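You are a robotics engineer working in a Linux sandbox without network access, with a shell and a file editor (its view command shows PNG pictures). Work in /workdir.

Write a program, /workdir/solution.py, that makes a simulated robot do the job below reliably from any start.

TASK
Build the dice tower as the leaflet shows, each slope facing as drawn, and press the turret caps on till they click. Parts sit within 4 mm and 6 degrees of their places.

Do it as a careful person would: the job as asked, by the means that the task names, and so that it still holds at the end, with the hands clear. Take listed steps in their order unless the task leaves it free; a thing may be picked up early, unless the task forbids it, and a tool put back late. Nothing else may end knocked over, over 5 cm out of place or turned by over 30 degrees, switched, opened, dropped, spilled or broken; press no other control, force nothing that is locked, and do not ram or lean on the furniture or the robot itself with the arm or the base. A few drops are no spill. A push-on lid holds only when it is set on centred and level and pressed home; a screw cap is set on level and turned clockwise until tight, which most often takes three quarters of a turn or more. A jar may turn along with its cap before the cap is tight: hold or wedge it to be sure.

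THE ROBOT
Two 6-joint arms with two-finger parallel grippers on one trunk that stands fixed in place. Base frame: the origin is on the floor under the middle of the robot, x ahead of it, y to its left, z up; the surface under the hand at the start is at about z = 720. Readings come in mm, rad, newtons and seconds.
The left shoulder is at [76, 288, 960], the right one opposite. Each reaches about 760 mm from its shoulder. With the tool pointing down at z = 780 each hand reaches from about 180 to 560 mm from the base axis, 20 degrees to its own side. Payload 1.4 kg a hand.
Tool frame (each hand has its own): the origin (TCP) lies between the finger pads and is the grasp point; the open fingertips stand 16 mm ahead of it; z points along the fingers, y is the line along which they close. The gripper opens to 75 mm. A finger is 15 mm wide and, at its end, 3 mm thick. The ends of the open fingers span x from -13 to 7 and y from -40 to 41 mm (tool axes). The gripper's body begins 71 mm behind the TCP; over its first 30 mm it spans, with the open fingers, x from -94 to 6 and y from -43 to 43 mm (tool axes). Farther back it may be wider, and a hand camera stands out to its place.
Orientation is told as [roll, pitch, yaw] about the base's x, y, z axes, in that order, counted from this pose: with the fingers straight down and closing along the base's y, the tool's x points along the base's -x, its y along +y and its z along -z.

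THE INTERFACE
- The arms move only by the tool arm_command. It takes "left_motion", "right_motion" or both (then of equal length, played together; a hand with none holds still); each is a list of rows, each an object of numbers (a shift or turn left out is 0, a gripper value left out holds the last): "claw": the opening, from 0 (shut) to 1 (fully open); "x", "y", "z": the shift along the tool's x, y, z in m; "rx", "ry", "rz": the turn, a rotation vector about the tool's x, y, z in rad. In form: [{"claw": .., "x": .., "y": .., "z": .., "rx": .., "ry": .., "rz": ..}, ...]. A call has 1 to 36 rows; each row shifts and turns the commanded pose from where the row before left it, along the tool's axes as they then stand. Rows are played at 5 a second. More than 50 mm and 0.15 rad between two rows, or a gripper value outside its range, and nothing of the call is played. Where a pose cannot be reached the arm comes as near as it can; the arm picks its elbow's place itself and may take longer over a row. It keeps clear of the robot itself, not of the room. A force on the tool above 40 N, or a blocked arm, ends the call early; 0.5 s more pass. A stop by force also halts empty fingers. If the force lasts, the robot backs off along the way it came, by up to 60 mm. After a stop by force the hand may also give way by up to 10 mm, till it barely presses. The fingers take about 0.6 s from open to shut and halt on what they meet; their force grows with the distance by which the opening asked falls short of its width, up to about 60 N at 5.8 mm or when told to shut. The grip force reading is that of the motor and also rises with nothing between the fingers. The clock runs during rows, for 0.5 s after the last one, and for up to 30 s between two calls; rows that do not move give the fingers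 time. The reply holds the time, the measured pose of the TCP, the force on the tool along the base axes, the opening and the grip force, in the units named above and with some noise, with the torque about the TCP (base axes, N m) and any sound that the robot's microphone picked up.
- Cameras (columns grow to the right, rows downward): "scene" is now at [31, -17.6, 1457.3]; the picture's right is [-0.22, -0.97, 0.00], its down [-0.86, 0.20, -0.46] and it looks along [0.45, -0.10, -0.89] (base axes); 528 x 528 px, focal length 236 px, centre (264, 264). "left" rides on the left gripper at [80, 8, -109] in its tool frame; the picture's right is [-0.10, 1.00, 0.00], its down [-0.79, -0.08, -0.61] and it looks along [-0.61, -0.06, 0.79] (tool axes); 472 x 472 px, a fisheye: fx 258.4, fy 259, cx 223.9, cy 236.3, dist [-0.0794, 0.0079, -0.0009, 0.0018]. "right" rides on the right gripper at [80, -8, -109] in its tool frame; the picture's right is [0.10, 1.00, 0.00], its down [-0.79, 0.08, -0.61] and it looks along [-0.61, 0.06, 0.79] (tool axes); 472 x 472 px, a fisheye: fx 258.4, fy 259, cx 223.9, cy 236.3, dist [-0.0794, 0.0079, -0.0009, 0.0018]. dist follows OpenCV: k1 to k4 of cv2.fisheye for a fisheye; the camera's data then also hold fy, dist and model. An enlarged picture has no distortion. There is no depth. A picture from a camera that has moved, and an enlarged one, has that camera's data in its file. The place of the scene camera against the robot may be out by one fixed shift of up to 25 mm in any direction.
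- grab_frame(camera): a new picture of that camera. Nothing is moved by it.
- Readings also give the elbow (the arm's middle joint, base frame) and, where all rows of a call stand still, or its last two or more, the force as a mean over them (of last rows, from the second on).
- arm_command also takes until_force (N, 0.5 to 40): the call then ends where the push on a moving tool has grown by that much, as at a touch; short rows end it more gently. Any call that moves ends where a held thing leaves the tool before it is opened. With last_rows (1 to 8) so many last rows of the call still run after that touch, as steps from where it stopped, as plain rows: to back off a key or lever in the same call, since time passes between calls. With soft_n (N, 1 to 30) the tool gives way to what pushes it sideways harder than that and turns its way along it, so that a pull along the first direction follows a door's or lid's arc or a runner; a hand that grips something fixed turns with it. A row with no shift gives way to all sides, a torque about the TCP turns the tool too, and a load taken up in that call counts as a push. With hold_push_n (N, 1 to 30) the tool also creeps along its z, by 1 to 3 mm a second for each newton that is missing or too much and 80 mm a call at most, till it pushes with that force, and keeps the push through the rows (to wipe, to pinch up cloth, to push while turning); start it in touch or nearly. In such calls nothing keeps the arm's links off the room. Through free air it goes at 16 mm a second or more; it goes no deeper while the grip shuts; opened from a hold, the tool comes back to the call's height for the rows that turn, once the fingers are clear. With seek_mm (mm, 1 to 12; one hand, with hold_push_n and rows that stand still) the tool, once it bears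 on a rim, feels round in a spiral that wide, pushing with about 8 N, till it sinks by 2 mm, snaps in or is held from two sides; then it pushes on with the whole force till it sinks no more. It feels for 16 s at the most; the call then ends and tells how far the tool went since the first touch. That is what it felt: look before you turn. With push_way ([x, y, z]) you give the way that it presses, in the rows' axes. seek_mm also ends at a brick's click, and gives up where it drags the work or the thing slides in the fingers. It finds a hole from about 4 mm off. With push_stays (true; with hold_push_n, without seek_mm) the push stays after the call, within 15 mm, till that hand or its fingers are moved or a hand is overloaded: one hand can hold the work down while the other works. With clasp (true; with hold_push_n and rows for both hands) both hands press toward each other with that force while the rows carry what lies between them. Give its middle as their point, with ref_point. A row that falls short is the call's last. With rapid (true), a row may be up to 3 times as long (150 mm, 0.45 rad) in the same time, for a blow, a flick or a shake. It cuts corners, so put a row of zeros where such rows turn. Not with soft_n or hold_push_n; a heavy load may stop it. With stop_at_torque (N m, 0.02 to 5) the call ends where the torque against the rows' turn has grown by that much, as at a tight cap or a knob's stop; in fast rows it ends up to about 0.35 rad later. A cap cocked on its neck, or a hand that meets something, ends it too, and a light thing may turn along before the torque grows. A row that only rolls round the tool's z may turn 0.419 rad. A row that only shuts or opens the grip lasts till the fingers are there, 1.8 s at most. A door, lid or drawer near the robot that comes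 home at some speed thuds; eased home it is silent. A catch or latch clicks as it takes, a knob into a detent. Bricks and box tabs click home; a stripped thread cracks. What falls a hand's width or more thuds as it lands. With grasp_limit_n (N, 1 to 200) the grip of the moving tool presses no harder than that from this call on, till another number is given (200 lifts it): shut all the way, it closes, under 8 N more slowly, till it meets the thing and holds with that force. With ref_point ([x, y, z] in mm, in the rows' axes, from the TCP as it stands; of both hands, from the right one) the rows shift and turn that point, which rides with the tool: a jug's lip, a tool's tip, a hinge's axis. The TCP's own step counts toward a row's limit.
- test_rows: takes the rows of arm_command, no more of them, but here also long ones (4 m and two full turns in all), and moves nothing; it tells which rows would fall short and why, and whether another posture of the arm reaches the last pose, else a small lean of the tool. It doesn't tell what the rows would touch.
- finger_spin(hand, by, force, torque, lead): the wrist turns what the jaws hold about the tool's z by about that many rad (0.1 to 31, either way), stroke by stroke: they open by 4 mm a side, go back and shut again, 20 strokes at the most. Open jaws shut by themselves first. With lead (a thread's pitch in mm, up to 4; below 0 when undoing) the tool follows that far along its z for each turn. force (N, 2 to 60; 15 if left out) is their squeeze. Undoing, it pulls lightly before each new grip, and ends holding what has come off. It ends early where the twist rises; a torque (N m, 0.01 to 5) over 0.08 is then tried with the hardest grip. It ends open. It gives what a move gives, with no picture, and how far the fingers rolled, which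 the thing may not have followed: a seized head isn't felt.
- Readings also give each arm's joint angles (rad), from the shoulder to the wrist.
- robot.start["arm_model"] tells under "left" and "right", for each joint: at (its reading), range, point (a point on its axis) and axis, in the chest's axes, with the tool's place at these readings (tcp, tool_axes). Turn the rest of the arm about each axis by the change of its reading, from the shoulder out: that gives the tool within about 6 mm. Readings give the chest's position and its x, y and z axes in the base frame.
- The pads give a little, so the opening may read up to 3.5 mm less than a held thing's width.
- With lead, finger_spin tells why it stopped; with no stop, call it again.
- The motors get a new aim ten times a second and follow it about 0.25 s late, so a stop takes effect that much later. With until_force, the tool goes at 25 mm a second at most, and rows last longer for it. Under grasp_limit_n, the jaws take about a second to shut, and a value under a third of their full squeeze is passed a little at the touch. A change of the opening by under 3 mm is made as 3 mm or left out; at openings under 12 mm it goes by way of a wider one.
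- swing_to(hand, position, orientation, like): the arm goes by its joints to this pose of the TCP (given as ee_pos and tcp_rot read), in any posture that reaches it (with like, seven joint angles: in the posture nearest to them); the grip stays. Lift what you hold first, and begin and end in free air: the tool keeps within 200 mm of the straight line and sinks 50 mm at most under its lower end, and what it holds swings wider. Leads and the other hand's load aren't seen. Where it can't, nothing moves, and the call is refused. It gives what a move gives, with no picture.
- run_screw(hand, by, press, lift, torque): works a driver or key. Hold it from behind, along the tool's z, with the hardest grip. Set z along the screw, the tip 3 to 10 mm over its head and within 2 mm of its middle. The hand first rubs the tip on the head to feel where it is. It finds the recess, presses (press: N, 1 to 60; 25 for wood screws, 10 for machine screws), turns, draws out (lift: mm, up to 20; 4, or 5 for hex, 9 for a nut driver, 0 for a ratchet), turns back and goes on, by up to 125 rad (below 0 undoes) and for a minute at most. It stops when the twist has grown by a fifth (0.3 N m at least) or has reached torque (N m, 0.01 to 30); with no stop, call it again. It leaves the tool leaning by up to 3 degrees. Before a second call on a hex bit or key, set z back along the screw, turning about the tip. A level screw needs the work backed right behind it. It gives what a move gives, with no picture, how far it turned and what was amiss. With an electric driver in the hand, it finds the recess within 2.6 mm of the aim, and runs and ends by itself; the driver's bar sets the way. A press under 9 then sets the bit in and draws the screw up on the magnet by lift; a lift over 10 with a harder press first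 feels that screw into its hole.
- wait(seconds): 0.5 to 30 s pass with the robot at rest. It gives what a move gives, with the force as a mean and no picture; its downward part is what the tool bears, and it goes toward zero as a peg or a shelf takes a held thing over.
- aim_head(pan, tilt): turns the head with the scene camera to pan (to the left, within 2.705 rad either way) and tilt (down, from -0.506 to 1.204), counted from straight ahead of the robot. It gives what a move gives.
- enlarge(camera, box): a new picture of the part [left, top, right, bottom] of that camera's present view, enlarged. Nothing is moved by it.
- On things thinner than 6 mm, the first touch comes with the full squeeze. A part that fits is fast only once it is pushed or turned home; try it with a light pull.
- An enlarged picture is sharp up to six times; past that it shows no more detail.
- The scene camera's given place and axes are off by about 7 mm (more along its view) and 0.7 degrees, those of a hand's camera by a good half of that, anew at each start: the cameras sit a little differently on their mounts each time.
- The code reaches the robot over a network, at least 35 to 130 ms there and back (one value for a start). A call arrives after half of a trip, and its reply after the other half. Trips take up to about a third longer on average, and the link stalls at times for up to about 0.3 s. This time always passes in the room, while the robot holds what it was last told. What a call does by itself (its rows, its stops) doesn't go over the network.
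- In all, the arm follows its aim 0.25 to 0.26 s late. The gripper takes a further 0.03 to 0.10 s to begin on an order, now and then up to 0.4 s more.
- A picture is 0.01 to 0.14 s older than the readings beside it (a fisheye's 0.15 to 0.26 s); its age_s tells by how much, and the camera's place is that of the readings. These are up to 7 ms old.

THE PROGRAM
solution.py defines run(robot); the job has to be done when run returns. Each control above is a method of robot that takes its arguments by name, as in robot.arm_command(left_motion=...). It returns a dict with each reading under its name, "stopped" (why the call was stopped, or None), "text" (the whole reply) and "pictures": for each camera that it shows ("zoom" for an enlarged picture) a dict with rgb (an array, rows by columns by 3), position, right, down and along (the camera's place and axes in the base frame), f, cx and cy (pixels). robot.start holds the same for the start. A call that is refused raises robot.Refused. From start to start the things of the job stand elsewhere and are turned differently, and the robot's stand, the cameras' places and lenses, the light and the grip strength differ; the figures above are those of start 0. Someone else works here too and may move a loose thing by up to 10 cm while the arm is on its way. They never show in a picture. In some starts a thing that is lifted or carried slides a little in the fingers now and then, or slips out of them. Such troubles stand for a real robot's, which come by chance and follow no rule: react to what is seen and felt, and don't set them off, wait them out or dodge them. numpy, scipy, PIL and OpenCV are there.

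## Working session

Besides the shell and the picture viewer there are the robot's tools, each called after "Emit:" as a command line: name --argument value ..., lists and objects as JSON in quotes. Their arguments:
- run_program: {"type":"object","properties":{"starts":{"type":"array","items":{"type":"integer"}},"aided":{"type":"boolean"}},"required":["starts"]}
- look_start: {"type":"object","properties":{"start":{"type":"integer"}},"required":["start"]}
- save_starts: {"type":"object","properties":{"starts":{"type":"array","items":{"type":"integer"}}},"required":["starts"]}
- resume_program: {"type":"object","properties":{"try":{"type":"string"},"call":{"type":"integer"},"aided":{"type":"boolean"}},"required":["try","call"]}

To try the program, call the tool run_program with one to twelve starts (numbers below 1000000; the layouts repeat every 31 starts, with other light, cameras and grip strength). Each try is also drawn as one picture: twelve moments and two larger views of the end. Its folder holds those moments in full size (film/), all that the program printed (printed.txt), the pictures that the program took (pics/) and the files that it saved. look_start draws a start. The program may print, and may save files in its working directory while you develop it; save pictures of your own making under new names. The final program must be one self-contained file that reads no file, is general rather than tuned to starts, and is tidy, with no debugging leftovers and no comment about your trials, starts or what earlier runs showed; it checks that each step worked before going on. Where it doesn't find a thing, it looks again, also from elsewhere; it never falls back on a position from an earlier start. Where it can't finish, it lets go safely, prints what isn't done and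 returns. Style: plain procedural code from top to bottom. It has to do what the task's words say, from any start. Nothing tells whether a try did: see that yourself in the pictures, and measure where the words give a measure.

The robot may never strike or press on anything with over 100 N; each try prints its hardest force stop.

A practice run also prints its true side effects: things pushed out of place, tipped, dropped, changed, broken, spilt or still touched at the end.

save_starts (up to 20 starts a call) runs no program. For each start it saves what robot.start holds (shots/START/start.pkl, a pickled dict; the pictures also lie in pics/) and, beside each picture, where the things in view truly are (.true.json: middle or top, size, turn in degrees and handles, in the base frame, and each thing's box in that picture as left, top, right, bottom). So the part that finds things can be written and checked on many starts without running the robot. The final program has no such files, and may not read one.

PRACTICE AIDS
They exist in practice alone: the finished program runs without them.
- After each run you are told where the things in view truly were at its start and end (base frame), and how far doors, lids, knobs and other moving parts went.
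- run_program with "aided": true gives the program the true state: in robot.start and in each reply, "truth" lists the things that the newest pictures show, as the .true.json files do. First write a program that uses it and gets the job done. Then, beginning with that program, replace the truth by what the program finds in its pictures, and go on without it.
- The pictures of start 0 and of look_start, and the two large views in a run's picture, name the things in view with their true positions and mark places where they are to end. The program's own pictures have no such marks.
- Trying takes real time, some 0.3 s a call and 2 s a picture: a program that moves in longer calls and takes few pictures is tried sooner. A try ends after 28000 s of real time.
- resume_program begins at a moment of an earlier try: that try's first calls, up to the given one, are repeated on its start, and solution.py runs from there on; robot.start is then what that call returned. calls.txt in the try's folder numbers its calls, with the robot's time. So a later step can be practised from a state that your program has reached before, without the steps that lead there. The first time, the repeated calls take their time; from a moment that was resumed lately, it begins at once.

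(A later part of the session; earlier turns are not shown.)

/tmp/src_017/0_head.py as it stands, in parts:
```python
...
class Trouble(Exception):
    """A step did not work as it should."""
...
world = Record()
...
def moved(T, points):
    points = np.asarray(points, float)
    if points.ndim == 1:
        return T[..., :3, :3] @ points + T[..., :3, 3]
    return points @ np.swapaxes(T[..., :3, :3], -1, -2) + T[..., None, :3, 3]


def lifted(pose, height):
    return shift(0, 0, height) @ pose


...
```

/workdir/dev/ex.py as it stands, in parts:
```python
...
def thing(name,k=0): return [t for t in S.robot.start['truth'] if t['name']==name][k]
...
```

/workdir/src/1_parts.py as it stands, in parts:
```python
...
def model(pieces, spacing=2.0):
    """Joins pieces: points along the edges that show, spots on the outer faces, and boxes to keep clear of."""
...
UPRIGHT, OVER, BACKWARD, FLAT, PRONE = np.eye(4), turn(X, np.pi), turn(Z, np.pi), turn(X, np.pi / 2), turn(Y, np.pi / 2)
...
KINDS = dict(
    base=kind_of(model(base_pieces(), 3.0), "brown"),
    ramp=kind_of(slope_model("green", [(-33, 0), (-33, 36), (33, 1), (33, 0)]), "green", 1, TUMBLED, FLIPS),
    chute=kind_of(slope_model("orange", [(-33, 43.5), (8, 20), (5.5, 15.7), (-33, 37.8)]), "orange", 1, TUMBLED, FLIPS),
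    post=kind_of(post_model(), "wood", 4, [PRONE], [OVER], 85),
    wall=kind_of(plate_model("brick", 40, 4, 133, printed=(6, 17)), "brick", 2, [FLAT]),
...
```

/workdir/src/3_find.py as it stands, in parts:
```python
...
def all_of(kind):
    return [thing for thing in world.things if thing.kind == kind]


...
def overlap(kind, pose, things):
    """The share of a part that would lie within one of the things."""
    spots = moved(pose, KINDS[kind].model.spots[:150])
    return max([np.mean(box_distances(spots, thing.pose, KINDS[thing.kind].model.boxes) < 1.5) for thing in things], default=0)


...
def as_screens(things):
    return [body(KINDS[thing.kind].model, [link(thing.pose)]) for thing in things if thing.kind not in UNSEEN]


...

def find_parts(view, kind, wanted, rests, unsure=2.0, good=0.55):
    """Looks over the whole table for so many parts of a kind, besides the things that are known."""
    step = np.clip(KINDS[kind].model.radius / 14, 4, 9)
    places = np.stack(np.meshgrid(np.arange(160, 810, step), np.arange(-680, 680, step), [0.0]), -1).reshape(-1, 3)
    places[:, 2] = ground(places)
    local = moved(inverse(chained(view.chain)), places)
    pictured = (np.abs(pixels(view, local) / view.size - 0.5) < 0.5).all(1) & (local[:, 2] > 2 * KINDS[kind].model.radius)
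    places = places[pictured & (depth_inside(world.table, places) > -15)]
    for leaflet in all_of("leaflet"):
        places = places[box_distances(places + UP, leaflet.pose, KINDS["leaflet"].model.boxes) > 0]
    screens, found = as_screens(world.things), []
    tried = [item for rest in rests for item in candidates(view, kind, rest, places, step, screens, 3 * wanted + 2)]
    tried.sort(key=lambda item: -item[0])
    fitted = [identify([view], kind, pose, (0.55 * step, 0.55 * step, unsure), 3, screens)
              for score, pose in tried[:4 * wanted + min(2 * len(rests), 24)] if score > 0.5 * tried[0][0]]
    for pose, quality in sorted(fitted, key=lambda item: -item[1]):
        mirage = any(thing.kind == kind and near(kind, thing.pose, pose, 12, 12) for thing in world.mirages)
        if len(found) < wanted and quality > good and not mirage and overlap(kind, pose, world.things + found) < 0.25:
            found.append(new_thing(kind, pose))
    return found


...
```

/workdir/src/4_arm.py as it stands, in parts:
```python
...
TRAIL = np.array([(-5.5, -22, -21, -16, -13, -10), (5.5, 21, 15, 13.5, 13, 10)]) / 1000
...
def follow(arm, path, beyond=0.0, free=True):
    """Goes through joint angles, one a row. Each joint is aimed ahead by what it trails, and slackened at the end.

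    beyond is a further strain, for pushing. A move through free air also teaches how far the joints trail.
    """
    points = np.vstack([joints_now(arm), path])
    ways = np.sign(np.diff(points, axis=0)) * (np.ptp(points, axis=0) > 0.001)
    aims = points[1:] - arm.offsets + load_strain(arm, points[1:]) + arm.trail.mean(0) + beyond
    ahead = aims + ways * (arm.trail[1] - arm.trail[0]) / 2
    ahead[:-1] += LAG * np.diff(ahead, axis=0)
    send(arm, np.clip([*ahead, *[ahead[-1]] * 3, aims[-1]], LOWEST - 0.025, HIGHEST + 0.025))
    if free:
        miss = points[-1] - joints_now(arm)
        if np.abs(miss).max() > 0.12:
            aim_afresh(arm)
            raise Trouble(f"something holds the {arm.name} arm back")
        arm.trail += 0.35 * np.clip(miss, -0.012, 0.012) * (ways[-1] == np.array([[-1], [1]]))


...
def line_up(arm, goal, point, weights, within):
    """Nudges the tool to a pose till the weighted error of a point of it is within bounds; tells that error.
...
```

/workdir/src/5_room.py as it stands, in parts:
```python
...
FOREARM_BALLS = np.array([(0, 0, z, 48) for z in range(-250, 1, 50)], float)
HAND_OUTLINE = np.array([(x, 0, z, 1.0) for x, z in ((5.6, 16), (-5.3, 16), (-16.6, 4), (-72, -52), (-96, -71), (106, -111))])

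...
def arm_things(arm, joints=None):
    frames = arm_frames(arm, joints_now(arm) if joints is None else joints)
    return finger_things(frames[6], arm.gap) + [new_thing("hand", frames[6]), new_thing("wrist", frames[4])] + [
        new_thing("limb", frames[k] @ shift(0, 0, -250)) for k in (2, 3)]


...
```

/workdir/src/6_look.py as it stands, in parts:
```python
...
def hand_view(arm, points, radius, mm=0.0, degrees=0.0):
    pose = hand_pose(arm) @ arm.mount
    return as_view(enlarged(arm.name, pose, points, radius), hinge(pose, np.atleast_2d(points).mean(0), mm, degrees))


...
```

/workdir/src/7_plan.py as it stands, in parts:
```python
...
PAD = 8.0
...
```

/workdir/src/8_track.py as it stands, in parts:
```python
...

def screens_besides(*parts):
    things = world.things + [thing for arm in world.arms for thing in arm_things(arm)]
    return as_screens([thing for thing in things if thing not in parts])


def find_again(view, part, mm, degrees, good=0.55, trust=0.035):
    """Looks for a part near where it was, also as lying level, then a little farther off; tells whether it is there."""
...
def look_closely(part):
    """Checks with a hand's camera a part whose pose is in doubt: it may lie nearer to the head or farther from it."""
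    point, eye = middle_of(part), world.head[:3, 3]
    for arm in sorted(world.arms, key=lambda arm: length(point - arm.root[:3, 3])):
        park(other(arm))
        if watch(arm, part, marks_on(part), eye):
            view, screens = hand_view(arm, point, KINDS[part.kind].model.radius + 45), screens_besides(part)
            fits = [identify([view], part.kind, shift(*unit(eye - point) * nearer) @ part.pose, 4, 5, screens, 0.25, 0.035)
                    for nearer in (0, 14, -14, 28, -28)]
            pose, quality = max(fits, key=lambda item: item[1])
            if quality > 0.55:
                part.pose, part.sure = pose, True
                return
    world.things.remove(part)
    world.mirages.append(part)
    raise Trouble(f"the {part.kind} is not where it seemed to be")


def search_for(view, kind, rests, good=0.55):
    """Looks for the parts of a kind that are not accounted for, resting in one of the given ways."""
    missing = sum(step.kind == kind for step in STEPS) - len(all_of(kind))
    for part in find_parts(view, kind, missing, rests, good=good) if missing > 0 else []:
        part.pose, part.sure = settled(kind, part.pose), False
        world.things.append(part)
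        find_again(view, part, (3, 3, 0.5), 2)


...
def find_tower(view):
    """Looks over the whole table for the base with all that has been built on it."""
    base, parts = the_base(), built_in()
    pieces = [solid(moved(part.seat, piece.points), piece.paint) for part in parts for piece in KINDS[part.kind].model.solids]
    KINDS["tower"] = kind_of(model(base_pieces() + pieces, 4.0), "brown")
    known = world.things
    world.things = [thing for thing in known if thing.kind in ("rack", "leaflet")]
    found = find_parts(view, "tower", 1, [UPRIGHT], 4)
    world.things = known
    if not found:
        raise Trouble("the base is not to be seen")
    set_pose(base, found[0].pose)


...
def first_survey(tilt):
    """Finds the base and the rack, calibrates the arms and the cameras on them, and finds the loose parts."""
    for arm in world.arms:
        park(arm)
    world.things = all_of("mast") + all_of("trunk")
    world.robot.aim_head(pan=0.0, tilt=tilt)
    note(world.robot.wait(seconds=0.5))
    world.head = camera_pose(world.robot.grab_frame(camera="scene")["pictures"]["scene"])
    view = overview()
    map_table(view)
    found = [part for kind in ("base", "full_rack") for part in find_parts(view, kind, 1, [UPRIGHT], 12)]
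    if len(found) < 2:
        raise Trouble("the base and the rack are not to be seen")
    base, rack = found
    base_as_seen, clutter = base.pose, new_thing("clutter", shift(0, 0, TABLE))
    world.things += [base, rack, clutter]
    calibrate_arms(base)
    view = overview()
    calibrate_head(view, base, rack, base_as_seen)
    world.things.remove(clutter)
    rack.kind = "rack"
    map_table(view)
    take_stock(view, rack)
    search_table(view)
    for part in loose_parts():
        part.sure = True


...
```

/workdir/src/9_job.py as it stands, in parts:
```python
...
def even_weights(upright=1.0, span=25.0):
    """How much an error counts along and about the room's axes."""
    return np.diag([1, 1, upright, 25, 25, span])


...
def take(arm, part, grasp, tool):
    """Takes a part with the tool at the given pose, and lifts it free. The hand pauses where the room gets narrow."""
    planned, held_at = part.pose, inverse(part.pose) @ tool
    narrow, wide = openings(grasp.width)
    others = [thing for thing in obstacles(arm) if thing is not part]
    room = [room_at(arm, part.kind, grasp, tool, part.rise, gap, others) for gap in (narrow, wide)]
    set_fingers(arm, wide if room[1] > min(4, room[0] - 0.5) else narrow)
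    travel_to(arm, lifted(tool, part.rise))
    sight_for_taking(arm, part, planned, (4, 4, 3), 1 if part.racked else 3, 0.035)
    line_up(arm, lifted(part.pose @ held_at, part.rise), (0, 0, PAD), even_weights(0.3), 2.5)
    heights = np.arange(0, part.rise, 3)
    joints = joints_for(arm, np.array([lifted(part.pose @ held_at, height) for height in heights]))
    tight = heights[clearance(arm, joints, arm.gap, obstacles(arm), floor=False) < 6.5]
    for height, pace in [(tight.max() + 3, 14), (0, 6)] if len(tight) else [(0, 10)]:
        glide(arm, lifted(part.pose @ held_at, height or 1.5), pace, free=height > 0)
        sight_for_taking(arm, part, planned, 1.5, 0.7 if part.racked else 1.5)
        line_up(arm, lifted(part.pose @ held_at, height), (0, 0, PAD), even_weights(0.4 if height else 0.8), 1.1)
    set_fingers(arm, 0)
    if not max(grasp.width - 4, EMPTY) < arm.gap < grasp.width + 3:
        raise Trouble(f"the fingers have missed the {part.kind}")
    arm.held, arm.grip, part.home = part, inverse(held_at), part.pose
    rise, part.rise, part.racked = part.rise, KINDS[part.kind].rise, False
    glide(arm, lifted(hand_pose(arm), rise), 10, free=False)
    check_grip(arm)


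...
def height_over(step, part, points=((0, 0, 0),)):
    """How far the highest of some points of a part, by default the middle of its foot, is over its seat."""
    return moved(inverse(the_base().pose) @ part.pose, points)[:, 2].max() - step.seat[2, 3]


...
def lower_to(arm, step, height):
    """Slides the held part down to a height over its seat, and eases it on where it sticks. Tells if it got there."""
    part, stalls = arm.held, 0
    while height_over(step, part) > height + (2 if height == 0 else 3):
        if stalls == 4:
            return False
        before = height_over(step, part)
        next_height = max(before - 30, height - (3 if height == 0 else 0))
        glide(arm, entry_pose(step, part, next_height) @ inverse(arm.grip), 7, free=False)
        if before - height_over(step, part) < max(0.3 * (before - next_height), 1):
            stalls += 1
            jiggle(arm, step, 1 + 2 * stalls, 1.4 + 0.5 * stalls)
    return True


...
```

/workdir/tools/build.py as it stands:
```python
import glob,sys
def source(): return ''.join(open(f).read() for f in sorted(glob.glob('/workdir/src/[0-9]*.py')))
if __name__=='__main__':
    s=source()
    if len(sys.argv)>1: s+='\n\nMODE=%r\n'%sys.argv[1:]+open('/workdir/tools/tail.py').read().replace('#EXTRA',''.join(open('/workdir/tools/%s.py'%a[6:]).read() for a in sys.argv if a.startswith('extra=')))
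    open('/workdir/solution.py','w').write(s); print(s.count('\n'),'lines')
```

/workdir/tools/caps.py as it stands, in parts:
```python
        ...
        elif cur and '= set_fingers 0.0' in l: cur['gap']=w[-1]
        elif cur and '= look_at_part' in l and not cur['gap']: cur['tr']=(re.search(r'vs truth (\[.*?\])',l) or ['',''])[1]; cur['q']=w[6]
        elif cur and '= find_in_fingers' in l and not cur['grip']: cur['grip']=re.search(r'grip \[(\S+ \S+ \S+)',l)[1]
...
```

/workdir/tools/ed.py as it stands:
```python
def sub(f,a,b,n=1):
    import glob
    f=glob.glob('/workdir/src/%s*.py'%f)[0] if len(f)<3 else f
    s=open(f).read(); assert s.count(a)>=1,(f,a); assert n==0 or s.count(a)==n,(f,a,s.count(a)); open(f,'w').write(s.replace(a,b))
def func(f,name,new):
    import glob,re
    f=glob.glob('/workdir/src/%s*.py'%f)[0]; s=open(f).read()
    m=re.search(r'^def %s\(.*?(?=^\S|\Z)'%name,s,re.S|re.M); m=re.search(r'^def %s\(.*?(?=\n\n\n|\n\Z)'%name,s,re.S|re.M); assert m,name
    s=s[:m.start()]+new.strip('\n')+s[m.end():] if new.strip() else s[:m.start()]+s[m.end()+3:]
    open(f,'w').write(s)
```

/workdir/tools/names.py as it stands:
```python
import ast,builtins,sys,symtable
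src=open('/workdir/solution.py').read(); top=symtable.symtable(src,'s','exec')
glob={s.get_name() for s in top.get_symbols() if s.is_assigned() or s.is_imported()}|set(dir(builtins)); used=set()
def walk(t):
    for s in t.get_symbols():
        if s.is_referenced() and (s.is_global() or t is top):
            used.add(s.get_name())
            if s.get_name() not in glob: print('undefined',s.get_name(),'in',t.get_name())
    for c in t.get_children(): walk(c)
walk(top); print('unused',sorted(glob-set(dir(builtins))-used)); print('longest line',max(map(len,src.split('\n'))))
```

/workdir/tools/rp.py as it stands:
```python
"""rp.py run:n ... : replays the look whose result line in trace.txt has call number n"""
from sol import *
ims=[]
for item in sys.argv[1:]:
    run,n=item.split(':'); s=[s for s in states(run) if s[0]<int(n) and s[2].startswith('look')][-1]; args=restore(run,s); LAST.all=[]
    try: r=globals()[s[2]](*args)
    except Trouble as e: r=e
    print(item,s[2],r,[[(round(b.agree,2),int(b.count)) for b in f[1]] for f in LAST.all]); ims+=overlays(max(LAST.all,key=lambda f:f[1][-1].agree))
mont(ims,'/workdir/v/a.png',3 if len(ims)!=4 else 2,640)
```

```bash
cd /workdir && cat > /tmp/e.py <<'E'
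import sys; sys.path.insert(0,'tools')
from ed import *
sub('3','def find_parts(view, kind, wanted, rests, unsure=2.0, good=0.55):','def find_parts(view, kind, wanted, rests, known, unsure=2.0, good=0.55):')
sub('3','screens, found = as_screens(world.things), []','screens, found = as_screens(known), []')
sub('3','overlap(kind, pose, world.things + found)','overlap(kind, pose, known + found)')
sub('8','find_parts(view, kind, missing, rests, good=good)','find_parts(view, kind, missing, rests, world.things, good=good)')
sub('8','''    known = world.things
    world.things = [thing for thing in known if thing.kind in ("rack", "leaflet")]
    found = find_parts(view, "tower", 1, [UPRIGHT], 4)
    world.things = known
''','''    found = find_parts(view, "tower", 1, [UPRIGHT], all_of("rack") + all_of("leaflet"), 4)
''')
sub('8','find_parts(view, kind, 1, [UPRIGHT], 12)','find_parts(view, kind, 1, [UPRIGHT], world.things, 12)')
func('8','look_at_part','''def find_anew(view, part):
    """Looks all over a picture for a loose part, which may lie in any way; tells whether it is there."""
    if part.racked or part.kind == "base":
        return False
    found = find_parts(view, part.kind, 1, KINDS[part.kind].rests, things_besides(part), good=0.62)
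    part.pose = found[0].pose if found else part.pose
    return bool(found)


def look_at_part(arm, part, mm, degrees, trust=1.0):
    view = hand_view(arm, moved(part.pose, KINDS[part.kind].model.corners), 6 + 3 * np.max(mm))
    return (find_again(view, part, mm, degrees, 0.62, trust) or find_anew(view, part)
            or find_again(view, part, mm, degrees, 0.55, trust))
''')
func('8','screens_besides','''def things_besides(*parts):
    things = world.things + [thing for arm in world.arms for thing in arm_things(arm)]
    return [thing for thing in things if thing not in parts]


def screens_besides(*parts):
    return as_screens(things_besides(*parts))
''')
sub('8','''            pose, quality = max(fits, key=lambda item: item[1])
            if quality > 0.55:
                part.pose, part.sure = pose, True
                return
''','''            pose, quality = max(fits, key=lambda item: item[1])
            if quality > 0.55:
                part.pose = pose
            if quality > 0.65 or find_anew(view, part) or quality > 0.55:
                part.sure = True
                return
''')
sub('5','(-72, -52), (-96, -71), (106, -111)','(-74, -51), (-99, -68), (106, -111)')
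sub('4','''        arm.trail += 0.35 * np.clip(miss, -0.012, 0.012) * (ways[-1] == np.array([[-1], [1]]))
''','''        lesson = 0.35 * np.clip(miss, -0.012, 0.012) * (ways[-1] == np.array([[-1], [1]]))
        arm.trail = np.clip(arm.trail + lesson, TRAIL - 0.016, TRAIL + 0.016)
''')
sub('9','''        line_up(arm, lifted(part.pose @ held_at, height), (0, 0, PAD), even_weights(0.4 if height else 0.8), 1.1)
''','''        if line_up(arm, lifted(part.pose @ held_at, height), (0, 0, PAD), even_weights(0.4 if height else 0.8), 1.1) > 5:
            raise Trouble(f"something keeps the hand from the {part.kind}")
''')
sub('9','''    while height_over(step, part) > height + (2 if height == 0 else 3):
''','''    while height_over(step, part) > height + (3 if height else 2 + 1.2 * stalls):
''')
E
python3 /tmp/e.py; python3 tools/rp.py 021_start12:846 021_start12:1125 021_start12:984 021_start12:1159 021_start12:1477 021_start12:1383 | sed 's/np.float64//g; s/\[\[.*\], \[/[/' | cut -c1-140; cat tools/why.py | head -20; for s in 0 3 11; do tools/show 021_start$s 0 3000 190 | grep -B3 -E "RAISE.*(no free|out of reach|sit right)" | sed 's/look_at_work .* \([0-9]*\/[0-9]*\) d \(.*\)in base/law \1 \2/'| cut -c1-190; done
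```

```text
021_start12:846 look_at_part True [((0.33), 126)]]
021_start12:1125 look_at_part True [((0.3), 63)]]
021_start12:984 look_at_part True [((0.3), 124)]]
021_start12:1159 look_at_part True [((0.21), 117)]]
021_start12:1477 look_at_part True [((0.19), 123)]]
021_start12:1383 look_at_part True [((0.24), 112)]]
from dry2 import *
import dry2
def why(part,place,label):
    G=world.grasps[part.kind]; things=[t for t in world.things if t is not part]
    for arm in world.arms:
        c=grasp_costs(arm,part.kind,place,G); T=tool_poses(part.kind,place,G); ok=np.argwhere(np.isfinite(c)); out=[]
        for s,g in sorted(ok.tolist(),key=lambda i:c[tuple(i)])[:150]:
            r=room_at(arm,part.kind,G[g],T[s,g],place.rise,G[g].width+5,things)
            worst=min(things,key=lambda t:room_at(arm,part.kind,G[g],T[s,g],place.rise,G[g].width+5,[t])).kind if r<1.2 and r!=-1 and len(out)<10 else ''
            out.append('%.0f:%.1f%s'%(np.degrees(np.arccos(np.clip(-T[s,g][2,2],-1,1))),r,worst))
        print(label,arm.name,len(ok),' '.join(out[:10]),'| free',sum(float(''.join(ch for ch in o.split(':')[1] if ch in '-.0123456789'))>=1.2 for o in out))
if __name__=='__main__':
  for st in eval(sys.argv[1]):
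    prepare(st); dry2.LOG=[]
    try: until(17)
    except Trouble:
        step=open_steps()[0]
        for part in all_of(step.kind):
            if not part.step:
                print(st,part.kind,middle_of(part),part.pose[:3,2],'board depth',[depth_inside(b,middle_of(part)).round() for b in world.boards])
 857 1715.6 = look_at_part True q 0.81 [1.7 -3.1 -0.4][1.8 1.2 -0.0] tilt 0.6 vs truth [-60.2 -235.2 -163.9]
 857 1715.6 do_step 14
 857 1715.6 = plan_hop right grasp[-0 0 11 22] T[273 -251 739 0] place[393 -125 888 -13] T[393 -125 907 1] q[0.34 0.43 2.44 0.27 0.00 -0.57][0.36 0.41 1.62 1.12 -0.01 1.63]
 857 1715.6 RAISE route Trouble('no free way for the left arm') 
 297 643.6 = look_at_part True q 0.86 [-3.9 -1.6 0.7][-0.2 0.7 -0.1] tilt 0.7 vs truth [1.4 -5.3 1.2]
 297 643.6 = line_up 2.46 in 0
 298 646.1 !! {17: "right hand out of reach, approached as far as the arm can: row 7 (row 7: the arm would meet the robot's body; short by 11.0 mm and 0.017 rad)"}
 299 647.0 RAISE take Trouble('the right arm did not get there (out of reach)') 
--
1085 2096.8 = find_in_fingers True q 0.81 grip [3.3 0.1 19.5 -166.3 -44.4 28.2] vs truth [-79.3 14.3 56.4]
1085 2096.8 post_watch left step15 
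1086 2101.5 !! {17: "right hand out of reach, approached as far as the arm can: row 14 (row 14: the arm would meet the robot's body; short by 6.0 mm and 0.017 rad)"}
1087 2102.3 RAISE post_watch Trouble('the right arm did not get there (out of reach)') 
 654 1280.1 = note_if_seated False 39/191
 658 1287.0 = law 51/247 [2.3 -0.7 0.1][-0.6 0.1 -6.2]  [51.5 10.2 25.3 0.7 -4.6 78.8] vs truth [-
 658 1287.0 = note_if_seated False 25/217
 658 1287.0 RAISE check_seat Trouble('the gate does not sit right') 
```

```bash
cd /workdir && ls && wc -l src/*.py && python3 tools/build.py && python3 tools/names.py; ls tools; ls runs 2>/dev/null | tail -5
```

```text
dev
pics
runs
shots
solution.py
src
start0
tools
v
   100 src/0_head.py
   222 src/1_parts.py
   211 src/2_vision.py
   283 src/3_find.py
   234 src/4_arm.py
   147 src/5_room.py
   122 src/6_look.py
   194 src/7_plan.py
   213 src/8_track.py
   478 src/9_job.py
  2204 total
2204 lines
unused ['cap_hold', 'run']
longest line 134
body.py
build.py
cal.py
caps.py
dry.py
dry2.py
dry3.py
ed.py
fence.py
ins.py
lg.py
m1.py
m2.py
m3.py
m4.py
m5.py
m6.py
meas.py
mont.py
names.py
rp.py
rp2.py
show
sol.py
tail.py
top.py
topv.py
tru.py
why.py
021_start2
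021_start3
021_start4
021_start5
021_start8
```

```bash
cd /workdir && cat src/0_head.py src/1_parts.py
```

```text
"""Builds the dice tower of the leaflet.

Every part is found by fitting its edge model to the pictures. The base is set down where both
arms reach it well. Each part is then taken, lined up over its place under the eyes of both hand
cameras, lowered and checked. Lengths are in mm, angles in rad, and poses are 4 x 4 matrices.
"""
from itertools import product

import cv2
import numpy as np
from scipy.optimize import least_squares
from scipy.spatial import ConvexHull
from scipy.spatial.transform import Rotation

TABLE = 720.0
BOARD = 8.0
X, Y, Z = 0, 1, 2
UP = np.array([0.0, 0.0, 1.0])
SIGNS = (-1, 1)


class Record:
    """A plain set of named values."""

    def __init__(self, **values):
        self.__dict__.update(values)


class Trouble(Exception):
    """A step did not work as it should."""


class Replan(Exception):
    """A part lies otherwise than the plan assumed."""


world = Record()


# ---------------------------------------------------------------- poses

def shift(x=0.0, y=0.0, z=0.0):
    T = np.eye(4)
    T[:3, 3] = x, y, z
    return T


def turn(axis, angle):
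    """A turn about one axis; an array of angles gives an array of poses."""
    T = np.tile(np.eye(4), np.shape(angle) + (1, 1))
    i, j = (axis + 1) % 3, (axis + 2) % 3
    T[..., i, i] = T[..., j, j] = np.cos(angle)
    T[..., j, i] = np.sin(angle)
    T[..., i, j] = -np.sin(angle)
    return T


def inverse(T):
    out = T.copy()
    out[..., :3, :3] = np.swapaxes(T[..., :3, :3], -1, -2)
    out[..., :3, 3] = -np.einsum("...ij,...j->...i", out[..., :3, :3], T[..., :3, 3])
    return out


def moved(T, points):
    points = np.asarray(points, float)
    if points.ndim == 1:
        return T[..., :3, :3] @ points + T[..., :3, 3]
    return points @ np.swapaxes(T[..., :3, :3], -1, -2) + T[..., None, :3, 3]


def lifted(pose, height):
    return shift(0, 0, height) @ pose


def from_step(step):
    """The pose of six numbers: a shift and a rotation vector."""
    T = shift(*step[:3])
    T[:3, :3] = Rotation.from_rotvec(step[3:]).as_matrix()
    return T


def to_step(T):
    return np.r_[T[:3, 3], Rotation.from_matrix(T[:3, :3]).as_rotvec()]


def length(v):
    return np.linalg.norm(v, axis=-1)


def unit(v):
    return v / (length(v)[..., None] + 1e-12)


def heading(T):
    return np.arctan2(T[1, 0], T[0, 0])


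def spins(count, axis=Z):
    return turn(axis, np.arange(count) * 2 * np.pi / count)


# ---------------------------------------------------------------- models of the parts

def solid(points, paint=None):
    """A convex piece: its planes, its edges with the normals on both sides, and spots on its faces."""
    points = np.array(points, float)
    hull = ConvexHull(points)
    normals = hull.equations[:, :3]
    lines = [(points[corners[k - 1]], points[corners[k - 2]], normals[i], normals[j])
             for i, (corners, beside) in enumerate(zip(hull.simplices, hull.neighbors))
             for k, j in enumerate(beside) if j > i and normals[i] @ normals[j] < 0.9999]
    planes = hull.equations[np.unique(hull.equations.round(4) + 0.0, axis=0, return_index=True)[1]]
    corners = points[hull.simplices]
    areas = length(np.cross(corners[:, 1] - corners[:, 0], corners[:, 2] - corners[:, 0]))
    dice = np.random.default_rng(0)
    faces = dice.choice(len(areas), min(int(hull.area / 16) + 1, 12000), p=areas / areas.sum())
    spots = np.einsum("ni,nij->nj", dice.dirichlet((1, 1, 1), len(faces)), corners[faces])
    return Record(planes=planes, points=points, lines=lines, spots=spots, normals=normals[faces], paint=paint,
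                  volume=hull.volume)


def block(xs, ys, zs, paint=None):
    return solid(list(product(xs, ys, zs)), paint)


def prism(profile, ys, paint):
    return solid([(x, y, z) for x, z in profile for y in ys], paint)


def rod(x, y, profile, paint=None):
    return solid([(x + r * np.cos(a), y + r * np.sin(a), z)
                  for r, z in profile for a in np.arange(24) * np.pi / 12], paint)


def outline(points, side=1):
    """The rim of a hole or patch in a level face that looks up (side 1) or down (-1)."""
    points = np.array(points, float)
    return Record(planes=None, lines=[(a, b, side * UP, side * UP) for a, b in zip(points, np.roll(points, -1, 0))])


def square(x, y, z, half, side=1):
    return outline([(x + a * half, y + b * half, z) for a, b in ((-1, -1), (1, -1), (1, 1), (-1, 1))], side)


def circle(x, y, z, radius, side=1):
    return outline([(x + radius * np.cos(a), y + radius * np.sin(a), z) for a in np.arange(16) * np.pi / 8], side)


def inside(solids, points):
    hit = np.zeros(len(points), bool)
    for piece in solids:
        hit |= (points @ piece.planes[:, :3].T + piece.planes[:, 3]).max(1) < 0
    return hit


def model(pieces, spacing=2.0):
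    """Joins pieces: points along the edges that show, spots on the outer faces, and boxes to keep clear of."""
    solids = [piece for piece in pieces if piece.planes is not None]
    rows = []
    for piece in pieces:
        for a, b, left, right in piece.lines:
            count = max(1, round(length(b - a) / spacing))
            rows += [np.r_[a + (b - a) * (k + 0.5) / count, unit(b - a), left, right] for k in range(count)]
    edges, along, left, right = np.split(np.array(rows), 4, axis=1)
    bend = (left * right).sum(1)
    filled = sum(inside(solids, edges + 0.1 * (i * left + j * right)) for i, j in ((1, 1), (1, -1), (-1, 1)))
    keep = (bend > 0.9999) | (filled % 2 == 0) | (bend > 0.3) & ~inside(solids, edges + 0.1 * (left + right))
    spots = np.vstack([piece.spots for piece in solids])
    normals = np.vstack([piece.normals for piece in solids])
    paints = np.concatenate([[piece.paint] * len(piece.spots) for piece in solids])
    outer = np.random.default_rng(0).permutation(np.flatnonzero(~inside(solids, spots + 0.1 * normals)))
    corners, volumes = np.vstack([piece.points for piece in solids]), [piece.volume for piece in solids]
    return Record(solids=solids, edges=edges[keep], along=along[keep], left=left[keep], right=right[keep],
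                  smooth=((bend > 0.8) & (bend < 0.9999))[keep],
                  spots=spots[outer], normals=normals[outer], paints=paints[outer],
                  corners=corners, middle=(corners.min(0) + corners.max(0)) / 2,
                  radius=length(np.ptp(corners, axis=0)) / 2, volume=sum(volumes),
                  balance=np.average([piece.points.mean(0) for piece in solids], 0, volumes),
                  boxes=np.array([(piece.points.min(0), piece.points.max(0)) for piece in solids]))


def base_pieces():
    pieces = [block((-62, 62), (-62, 62), (3, 23), "brown"), block((62, 170), (-52, 52), (3, 9), "felt"),
              block((170, 186), (-52, 52), (3, 8), "brown"), block((-50, 174), (-50, 50), (0, 3), "brown")]
    pieces[-1].lines = []
    for s in SIGNS:
        pieces += [block((62, 170.5), (s * 52, s * 62), (3, 30), "brown"),
                   block((170.5, 177.5), (s * 57, s * 62), (3, 30), "brown"),
                   block((177.5, 186), (s * 52, s * 62), (3, 30), "brown"),
                   rod(0, s * 23.5, [(3, 23), (3, 143), (1.5, 145)], "dowel"),
                   square(45, s * 45, 23, 9.3), square(-45, s * 45, 23, 9.3)]
    return pieces


def slope_model(paint, profile):
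    pieces = [prism(profile, (-18, 18), "pale")]
    for s in SIGNS:
        pieces += [block((-33, 33), (s * 18, s * 29), (0, 44), paint),
                   circle(0, s * 23.5, 44, 3.65), circle(0, s * 23.5, 0, 3.65, -1)]
    return model(pieces)


def post_model():
    pieces = [block((-9, 9), (-9, 9), (0, 14), "wood"), block((-4.5, 4.5), (-4.5, 4.5), (14, 150), "wood"),
              rod(0, 0, [(4, 150), (4, 168.5), (2.3, 171)], "wood")]
    for a, b in product(SIGNS, SIGNS):
        pieces.append(solid([(a * x, b * y, z) for z, *sides in ((14, 2.55, 9), (147, 2.55, 9), (150, 3.55, 8.3))
                             for x in sides for y in sides], "wood"))
    return model(pieces)


def plate_model(paint, half, thick, height, cut=(3, 6), notch=(0, 0), printed=()):
    """An upright plate with cut corners, and perhaps a notch in its lower edge or lines printed at some heights."""
    side = [(half - cut[0], 0), (half, cut[1]), (half, height - cut[1]), (half - cut[0], height)]
    ys = (-thick / 2, thick / 2)
    if not notch[0]:
        lines = [np.array([(-16, y, z), (16, y, z), (0, np.sign(y), 0), (0, np.sign(y), 0)]) for y in ys for z in printed]
        return model([prism([(s * x, z) for s in SIGNS for x, z in side], ys, paint), Record(planes=None, lines=lines)])
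    legs = [prism([(s * x, z) for x, z in side + [(notch[0], height), (notch[0], 0)]], ys, paint) for s in SIGNS]
    return model(legs + [block((-notch[0], notch[0]), ys, (notch[1], height), paint)])


def crown_model():
    pieces = [square(a * 45, b * 45, z, 4.8, side) for a, b in product(SIGNS, SIGNS) for z, side in ((10, 1), (0, -1))]
    for s in SIGNS:
        pieces += [block((-58, 58), (s * 30, s * 58), (0, 10), "grey"), block((s * 30, s * 58), (-30, 30), (0, 10), "grey"),
                   block((-16, 16), (s * 46, s * 58), (10, 26), "grey"), block((s * 46, s * 58), (-16, 16), (10, 26), "grey")]
    return model(pieces)


CAP_PROFILE = [(11, 0), (11, 13), (1.4, 30.3), (0.9, 30.6)]


def cap_model():
    return model([rod(0, 0, CAP_PROFILE, "blue"), circle(0, 0, 0, 4.1, -1)], 1.5)


def rack_model(stock):
    pieces = [block((-40, 240), (-120, 120), (0, BOARD), "board"), block((-20, 20), (-102.5, 102.5), (BOARD, 22), "board")]
    return model(pieces + [solid(moved(pose, piece.points), piece.paint)
                           for kind, pose in stock for piece in KINDS[kind].model.solids], 5.0)


def finger_model(side):
    """In the tool's frame, with the fingers shut. Only the edges of its tapered end are looked for."""
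    sections = [(16, -5.3, 0, 2.8), (4, -16.6, 0, 5), (-8, -27.4, 0.7, 7), (-22, -39.8, 1.5, 12.1),
                (-38, -55.3, 2.7, 19.4), (-52, -72, 3.5, 26), (-71, -94, 3.5, 24)]
    rings = [[(x, side * y, z) for x in (back, 5.6) for y in (inner, outer)] for z, back, inner, outer in sections]
    pieces = [solid(a + b) for a, b in zip(rings, rings[1:])]
    for piece in pieces[4:]:
        piece.lines = []
    return model(pieces)


def hand_model():
    return model([block((-94, 6), (-45, 45), (-101, -71)), block((-78, -10), (-34, 34), (-200, -101)),
                  block((-10, 82), (-16, 16), (-150, -125)), block((82, 108), (-24, 24), (-142, -111))], 50)


def kind_of(shape, paint=None, folds=1, rests=(), lookalikes=(), rise=55, berth=0):
    """folds: how many turns about its z look the same; rests: how it may lie other than upright; lookalikes: turns
    about its middle that leave its outline much the same; rise: how far the hand has to go up to be clear of it;
    berth: the further room that an arm has to leave around it."""
    about = shift(*shape.middle)
    return Record(model=shape, paint=paint, folds=folds, rests=[np.eye(4), *rests], rise=rise, berth=berth,
                  lookalikes=[about @ flip @ inverse(about) for flip in lookalikes])


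UPRIGHT, OVER, BACKWARD, FLAT, PRONE = np.eye(4), turn(X, np.pi), turn(Z, np.pi), turn(X, np.pi / 2), turn(Y, np.pi / 2)
SIDEWAYS = [FLAT, inverse(FLAT), PRONE, inverse(PRONE)]
TUMBLED, FLIPS = [OVER, *SIDEWAYS], [BACKWARD, OVER, BACKWARD @ OVER]
KINDS = dict(
    base=kind_of(model(base_pieces(), 3.0), "brown"),
    ramp=kind_of(slope_model("green", [(-33, 0), (-33, 36), (33, 1), (33, 0)]), "green", 1, TUMBLED, FLIPS),
    chute=kind_of(slope_model("orange", [(-33, 43.5), (8, 20), (5.5, 15.7), (-33, 37.8)]), "orange", 1, TUMBLED, FLIPS),
    post=kind_of(post_model(), "wood", 4, [PRONE], [OVER], 85),
    wall=kind_of(plate_model("brick", 40, 4, 133, printed=(6, 17)), "brick", 2, [FLAT]),
    window=kind_of(plate_model("glass", 40, 4, 133), "glass", 2, [FLAT]),
    gate=kind_of(plate_model("red", 40, 4, 133, notch=(24, 36)), "red", 2, [FLAT], [OVER]),
    crown=kind_of(crown_model(), "grey", 4, [OVER]),
    cap=kind_of(cap_model(), "blue", 12, [PRONE, turn(Y, 2.08)]),
    fence=kind_of(plate_model("yellow", 56.5, 6, 34, (2.5, 3)), "yellow", 2, [FLAT]))

PANELS = ("wall", "window", "gate")
STOCK = ([("post", shift(0, y, BOARD)) for y in (82.5, 27.5, -27.5, -82.5)]
         + [("wall", shift(180, y, BOARD)) for y in (82.5, 27.5, -27.5, -82.5)]
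         + [("fence", shift(65, 42.5, BOARD) @ turn(Z, np.pi / 2))])
KINDS.update(rack=kind_of(rack_model([]), "board"), full_rack=kind_of(rack_model(STOCK), "board"),
             leaflet=kind_of(model([block((19 * k, 170), (-215, 215), (33 * k, 33 * k + 33)) for k in range(8)], 50), berth=8),
             mast=kind_of(model([block((-60, 70), (-50, 50), (0, 800))], 50), berth=25),
             trunk=kind_of(model([block((-100, 165), (-520, 520), (65, 160))], 100), berth=10),
             clutter=kind_of(model([block((180, 900), (-700, 700), (0, 160))], 200)),
             hand=kind_of(hand_model(), berth=25),
             finger_a=kind_of(finger_model(-1), berth=25), finger_b=kind_of(finger_model(1), berth=25),
             wrist=kind_of(model([block((-126, 11), (-44, 44), (-86, 44))], 50), berth=20),
             limb=kind_of(model([block((-45, 45), (-45, 45), (-30, 280))], 50), berth=25))


def step_of(kind, seat, entries, span, within, guides=(), aside=(0, 0), lean=1.0, weights=(1, 1, 0.25, 25, 25), tip=0.0):
    """seat: the part's pose on the base; entries: the heights over it at which it meets what guides it; span: half
    the width of that fit; within: how exactly it has to meet; guides: the corners whose posts it fits on or between;
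    weights: how much an error counts along the part's axes and about its level ones; tip: the slant at which it
    enters, one end first."""
    return Record(kind=kind, seat=seat, entries=entries, within=within, guides=guides, aside=aside, lean=lean, tip=tip,
                  weights=np.array([*weights, max(span, 4)]))


# The leaflet's steps. The base's x runs from the tower to the tray, and an unturned slope falls along it.
CORNERS = ((45, 45), (-45, 45), (45, -45), (-45, -45))
CROSSWISE = turn(Z, np.pi / 2)
STEPS = [step_of("ramp", shift(0, 0, 23), [122], 24, 0.7),
         step_of("chute", shift(0, 0, 67) @ BACKWARD, [78], 24, 0.7),
         step_of("chute", shift(0, 0, 111), [34], 24, 0.7),
         *[step_of("post", shift(x, y, 8), [15], 12, 0.35, aside=(x / 2, y / 2)) for x, y in CORNERS],
         step_of("wall", shift(0, 45, 23), [156, 135], 40, 0.6, CORNERS[:2]),
         step_of("wall", shift(-45, 0, 23) @ CROSSWISE, [156, 135], 40, 0.6, CORNERS[1::2]),
         step_of("window", shift(0, -45, 23), [156, 135], 40, 0.6, CORNERS[2:]),
         step_of("gate", shift(45, 0, 23) @ CROSSWISE, [156, 135], 40, 0.6, CORNERS[::2]),
         step_of("crown", shift(0, 0, 158), [21], 55, 0.75, CORNERS),
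         *[step_of("cap", shift(x, y, 168), [11], 0, 0.55, [(x, y)], lean=0.42) for x, y in CORNERS],
         step_of("fence", shift(174, 0, 8) @ CROSSWISE, [22], 55, 0.5, weights=(0.3, 1, 0.2, 10, 12), tip=0.025)]
```

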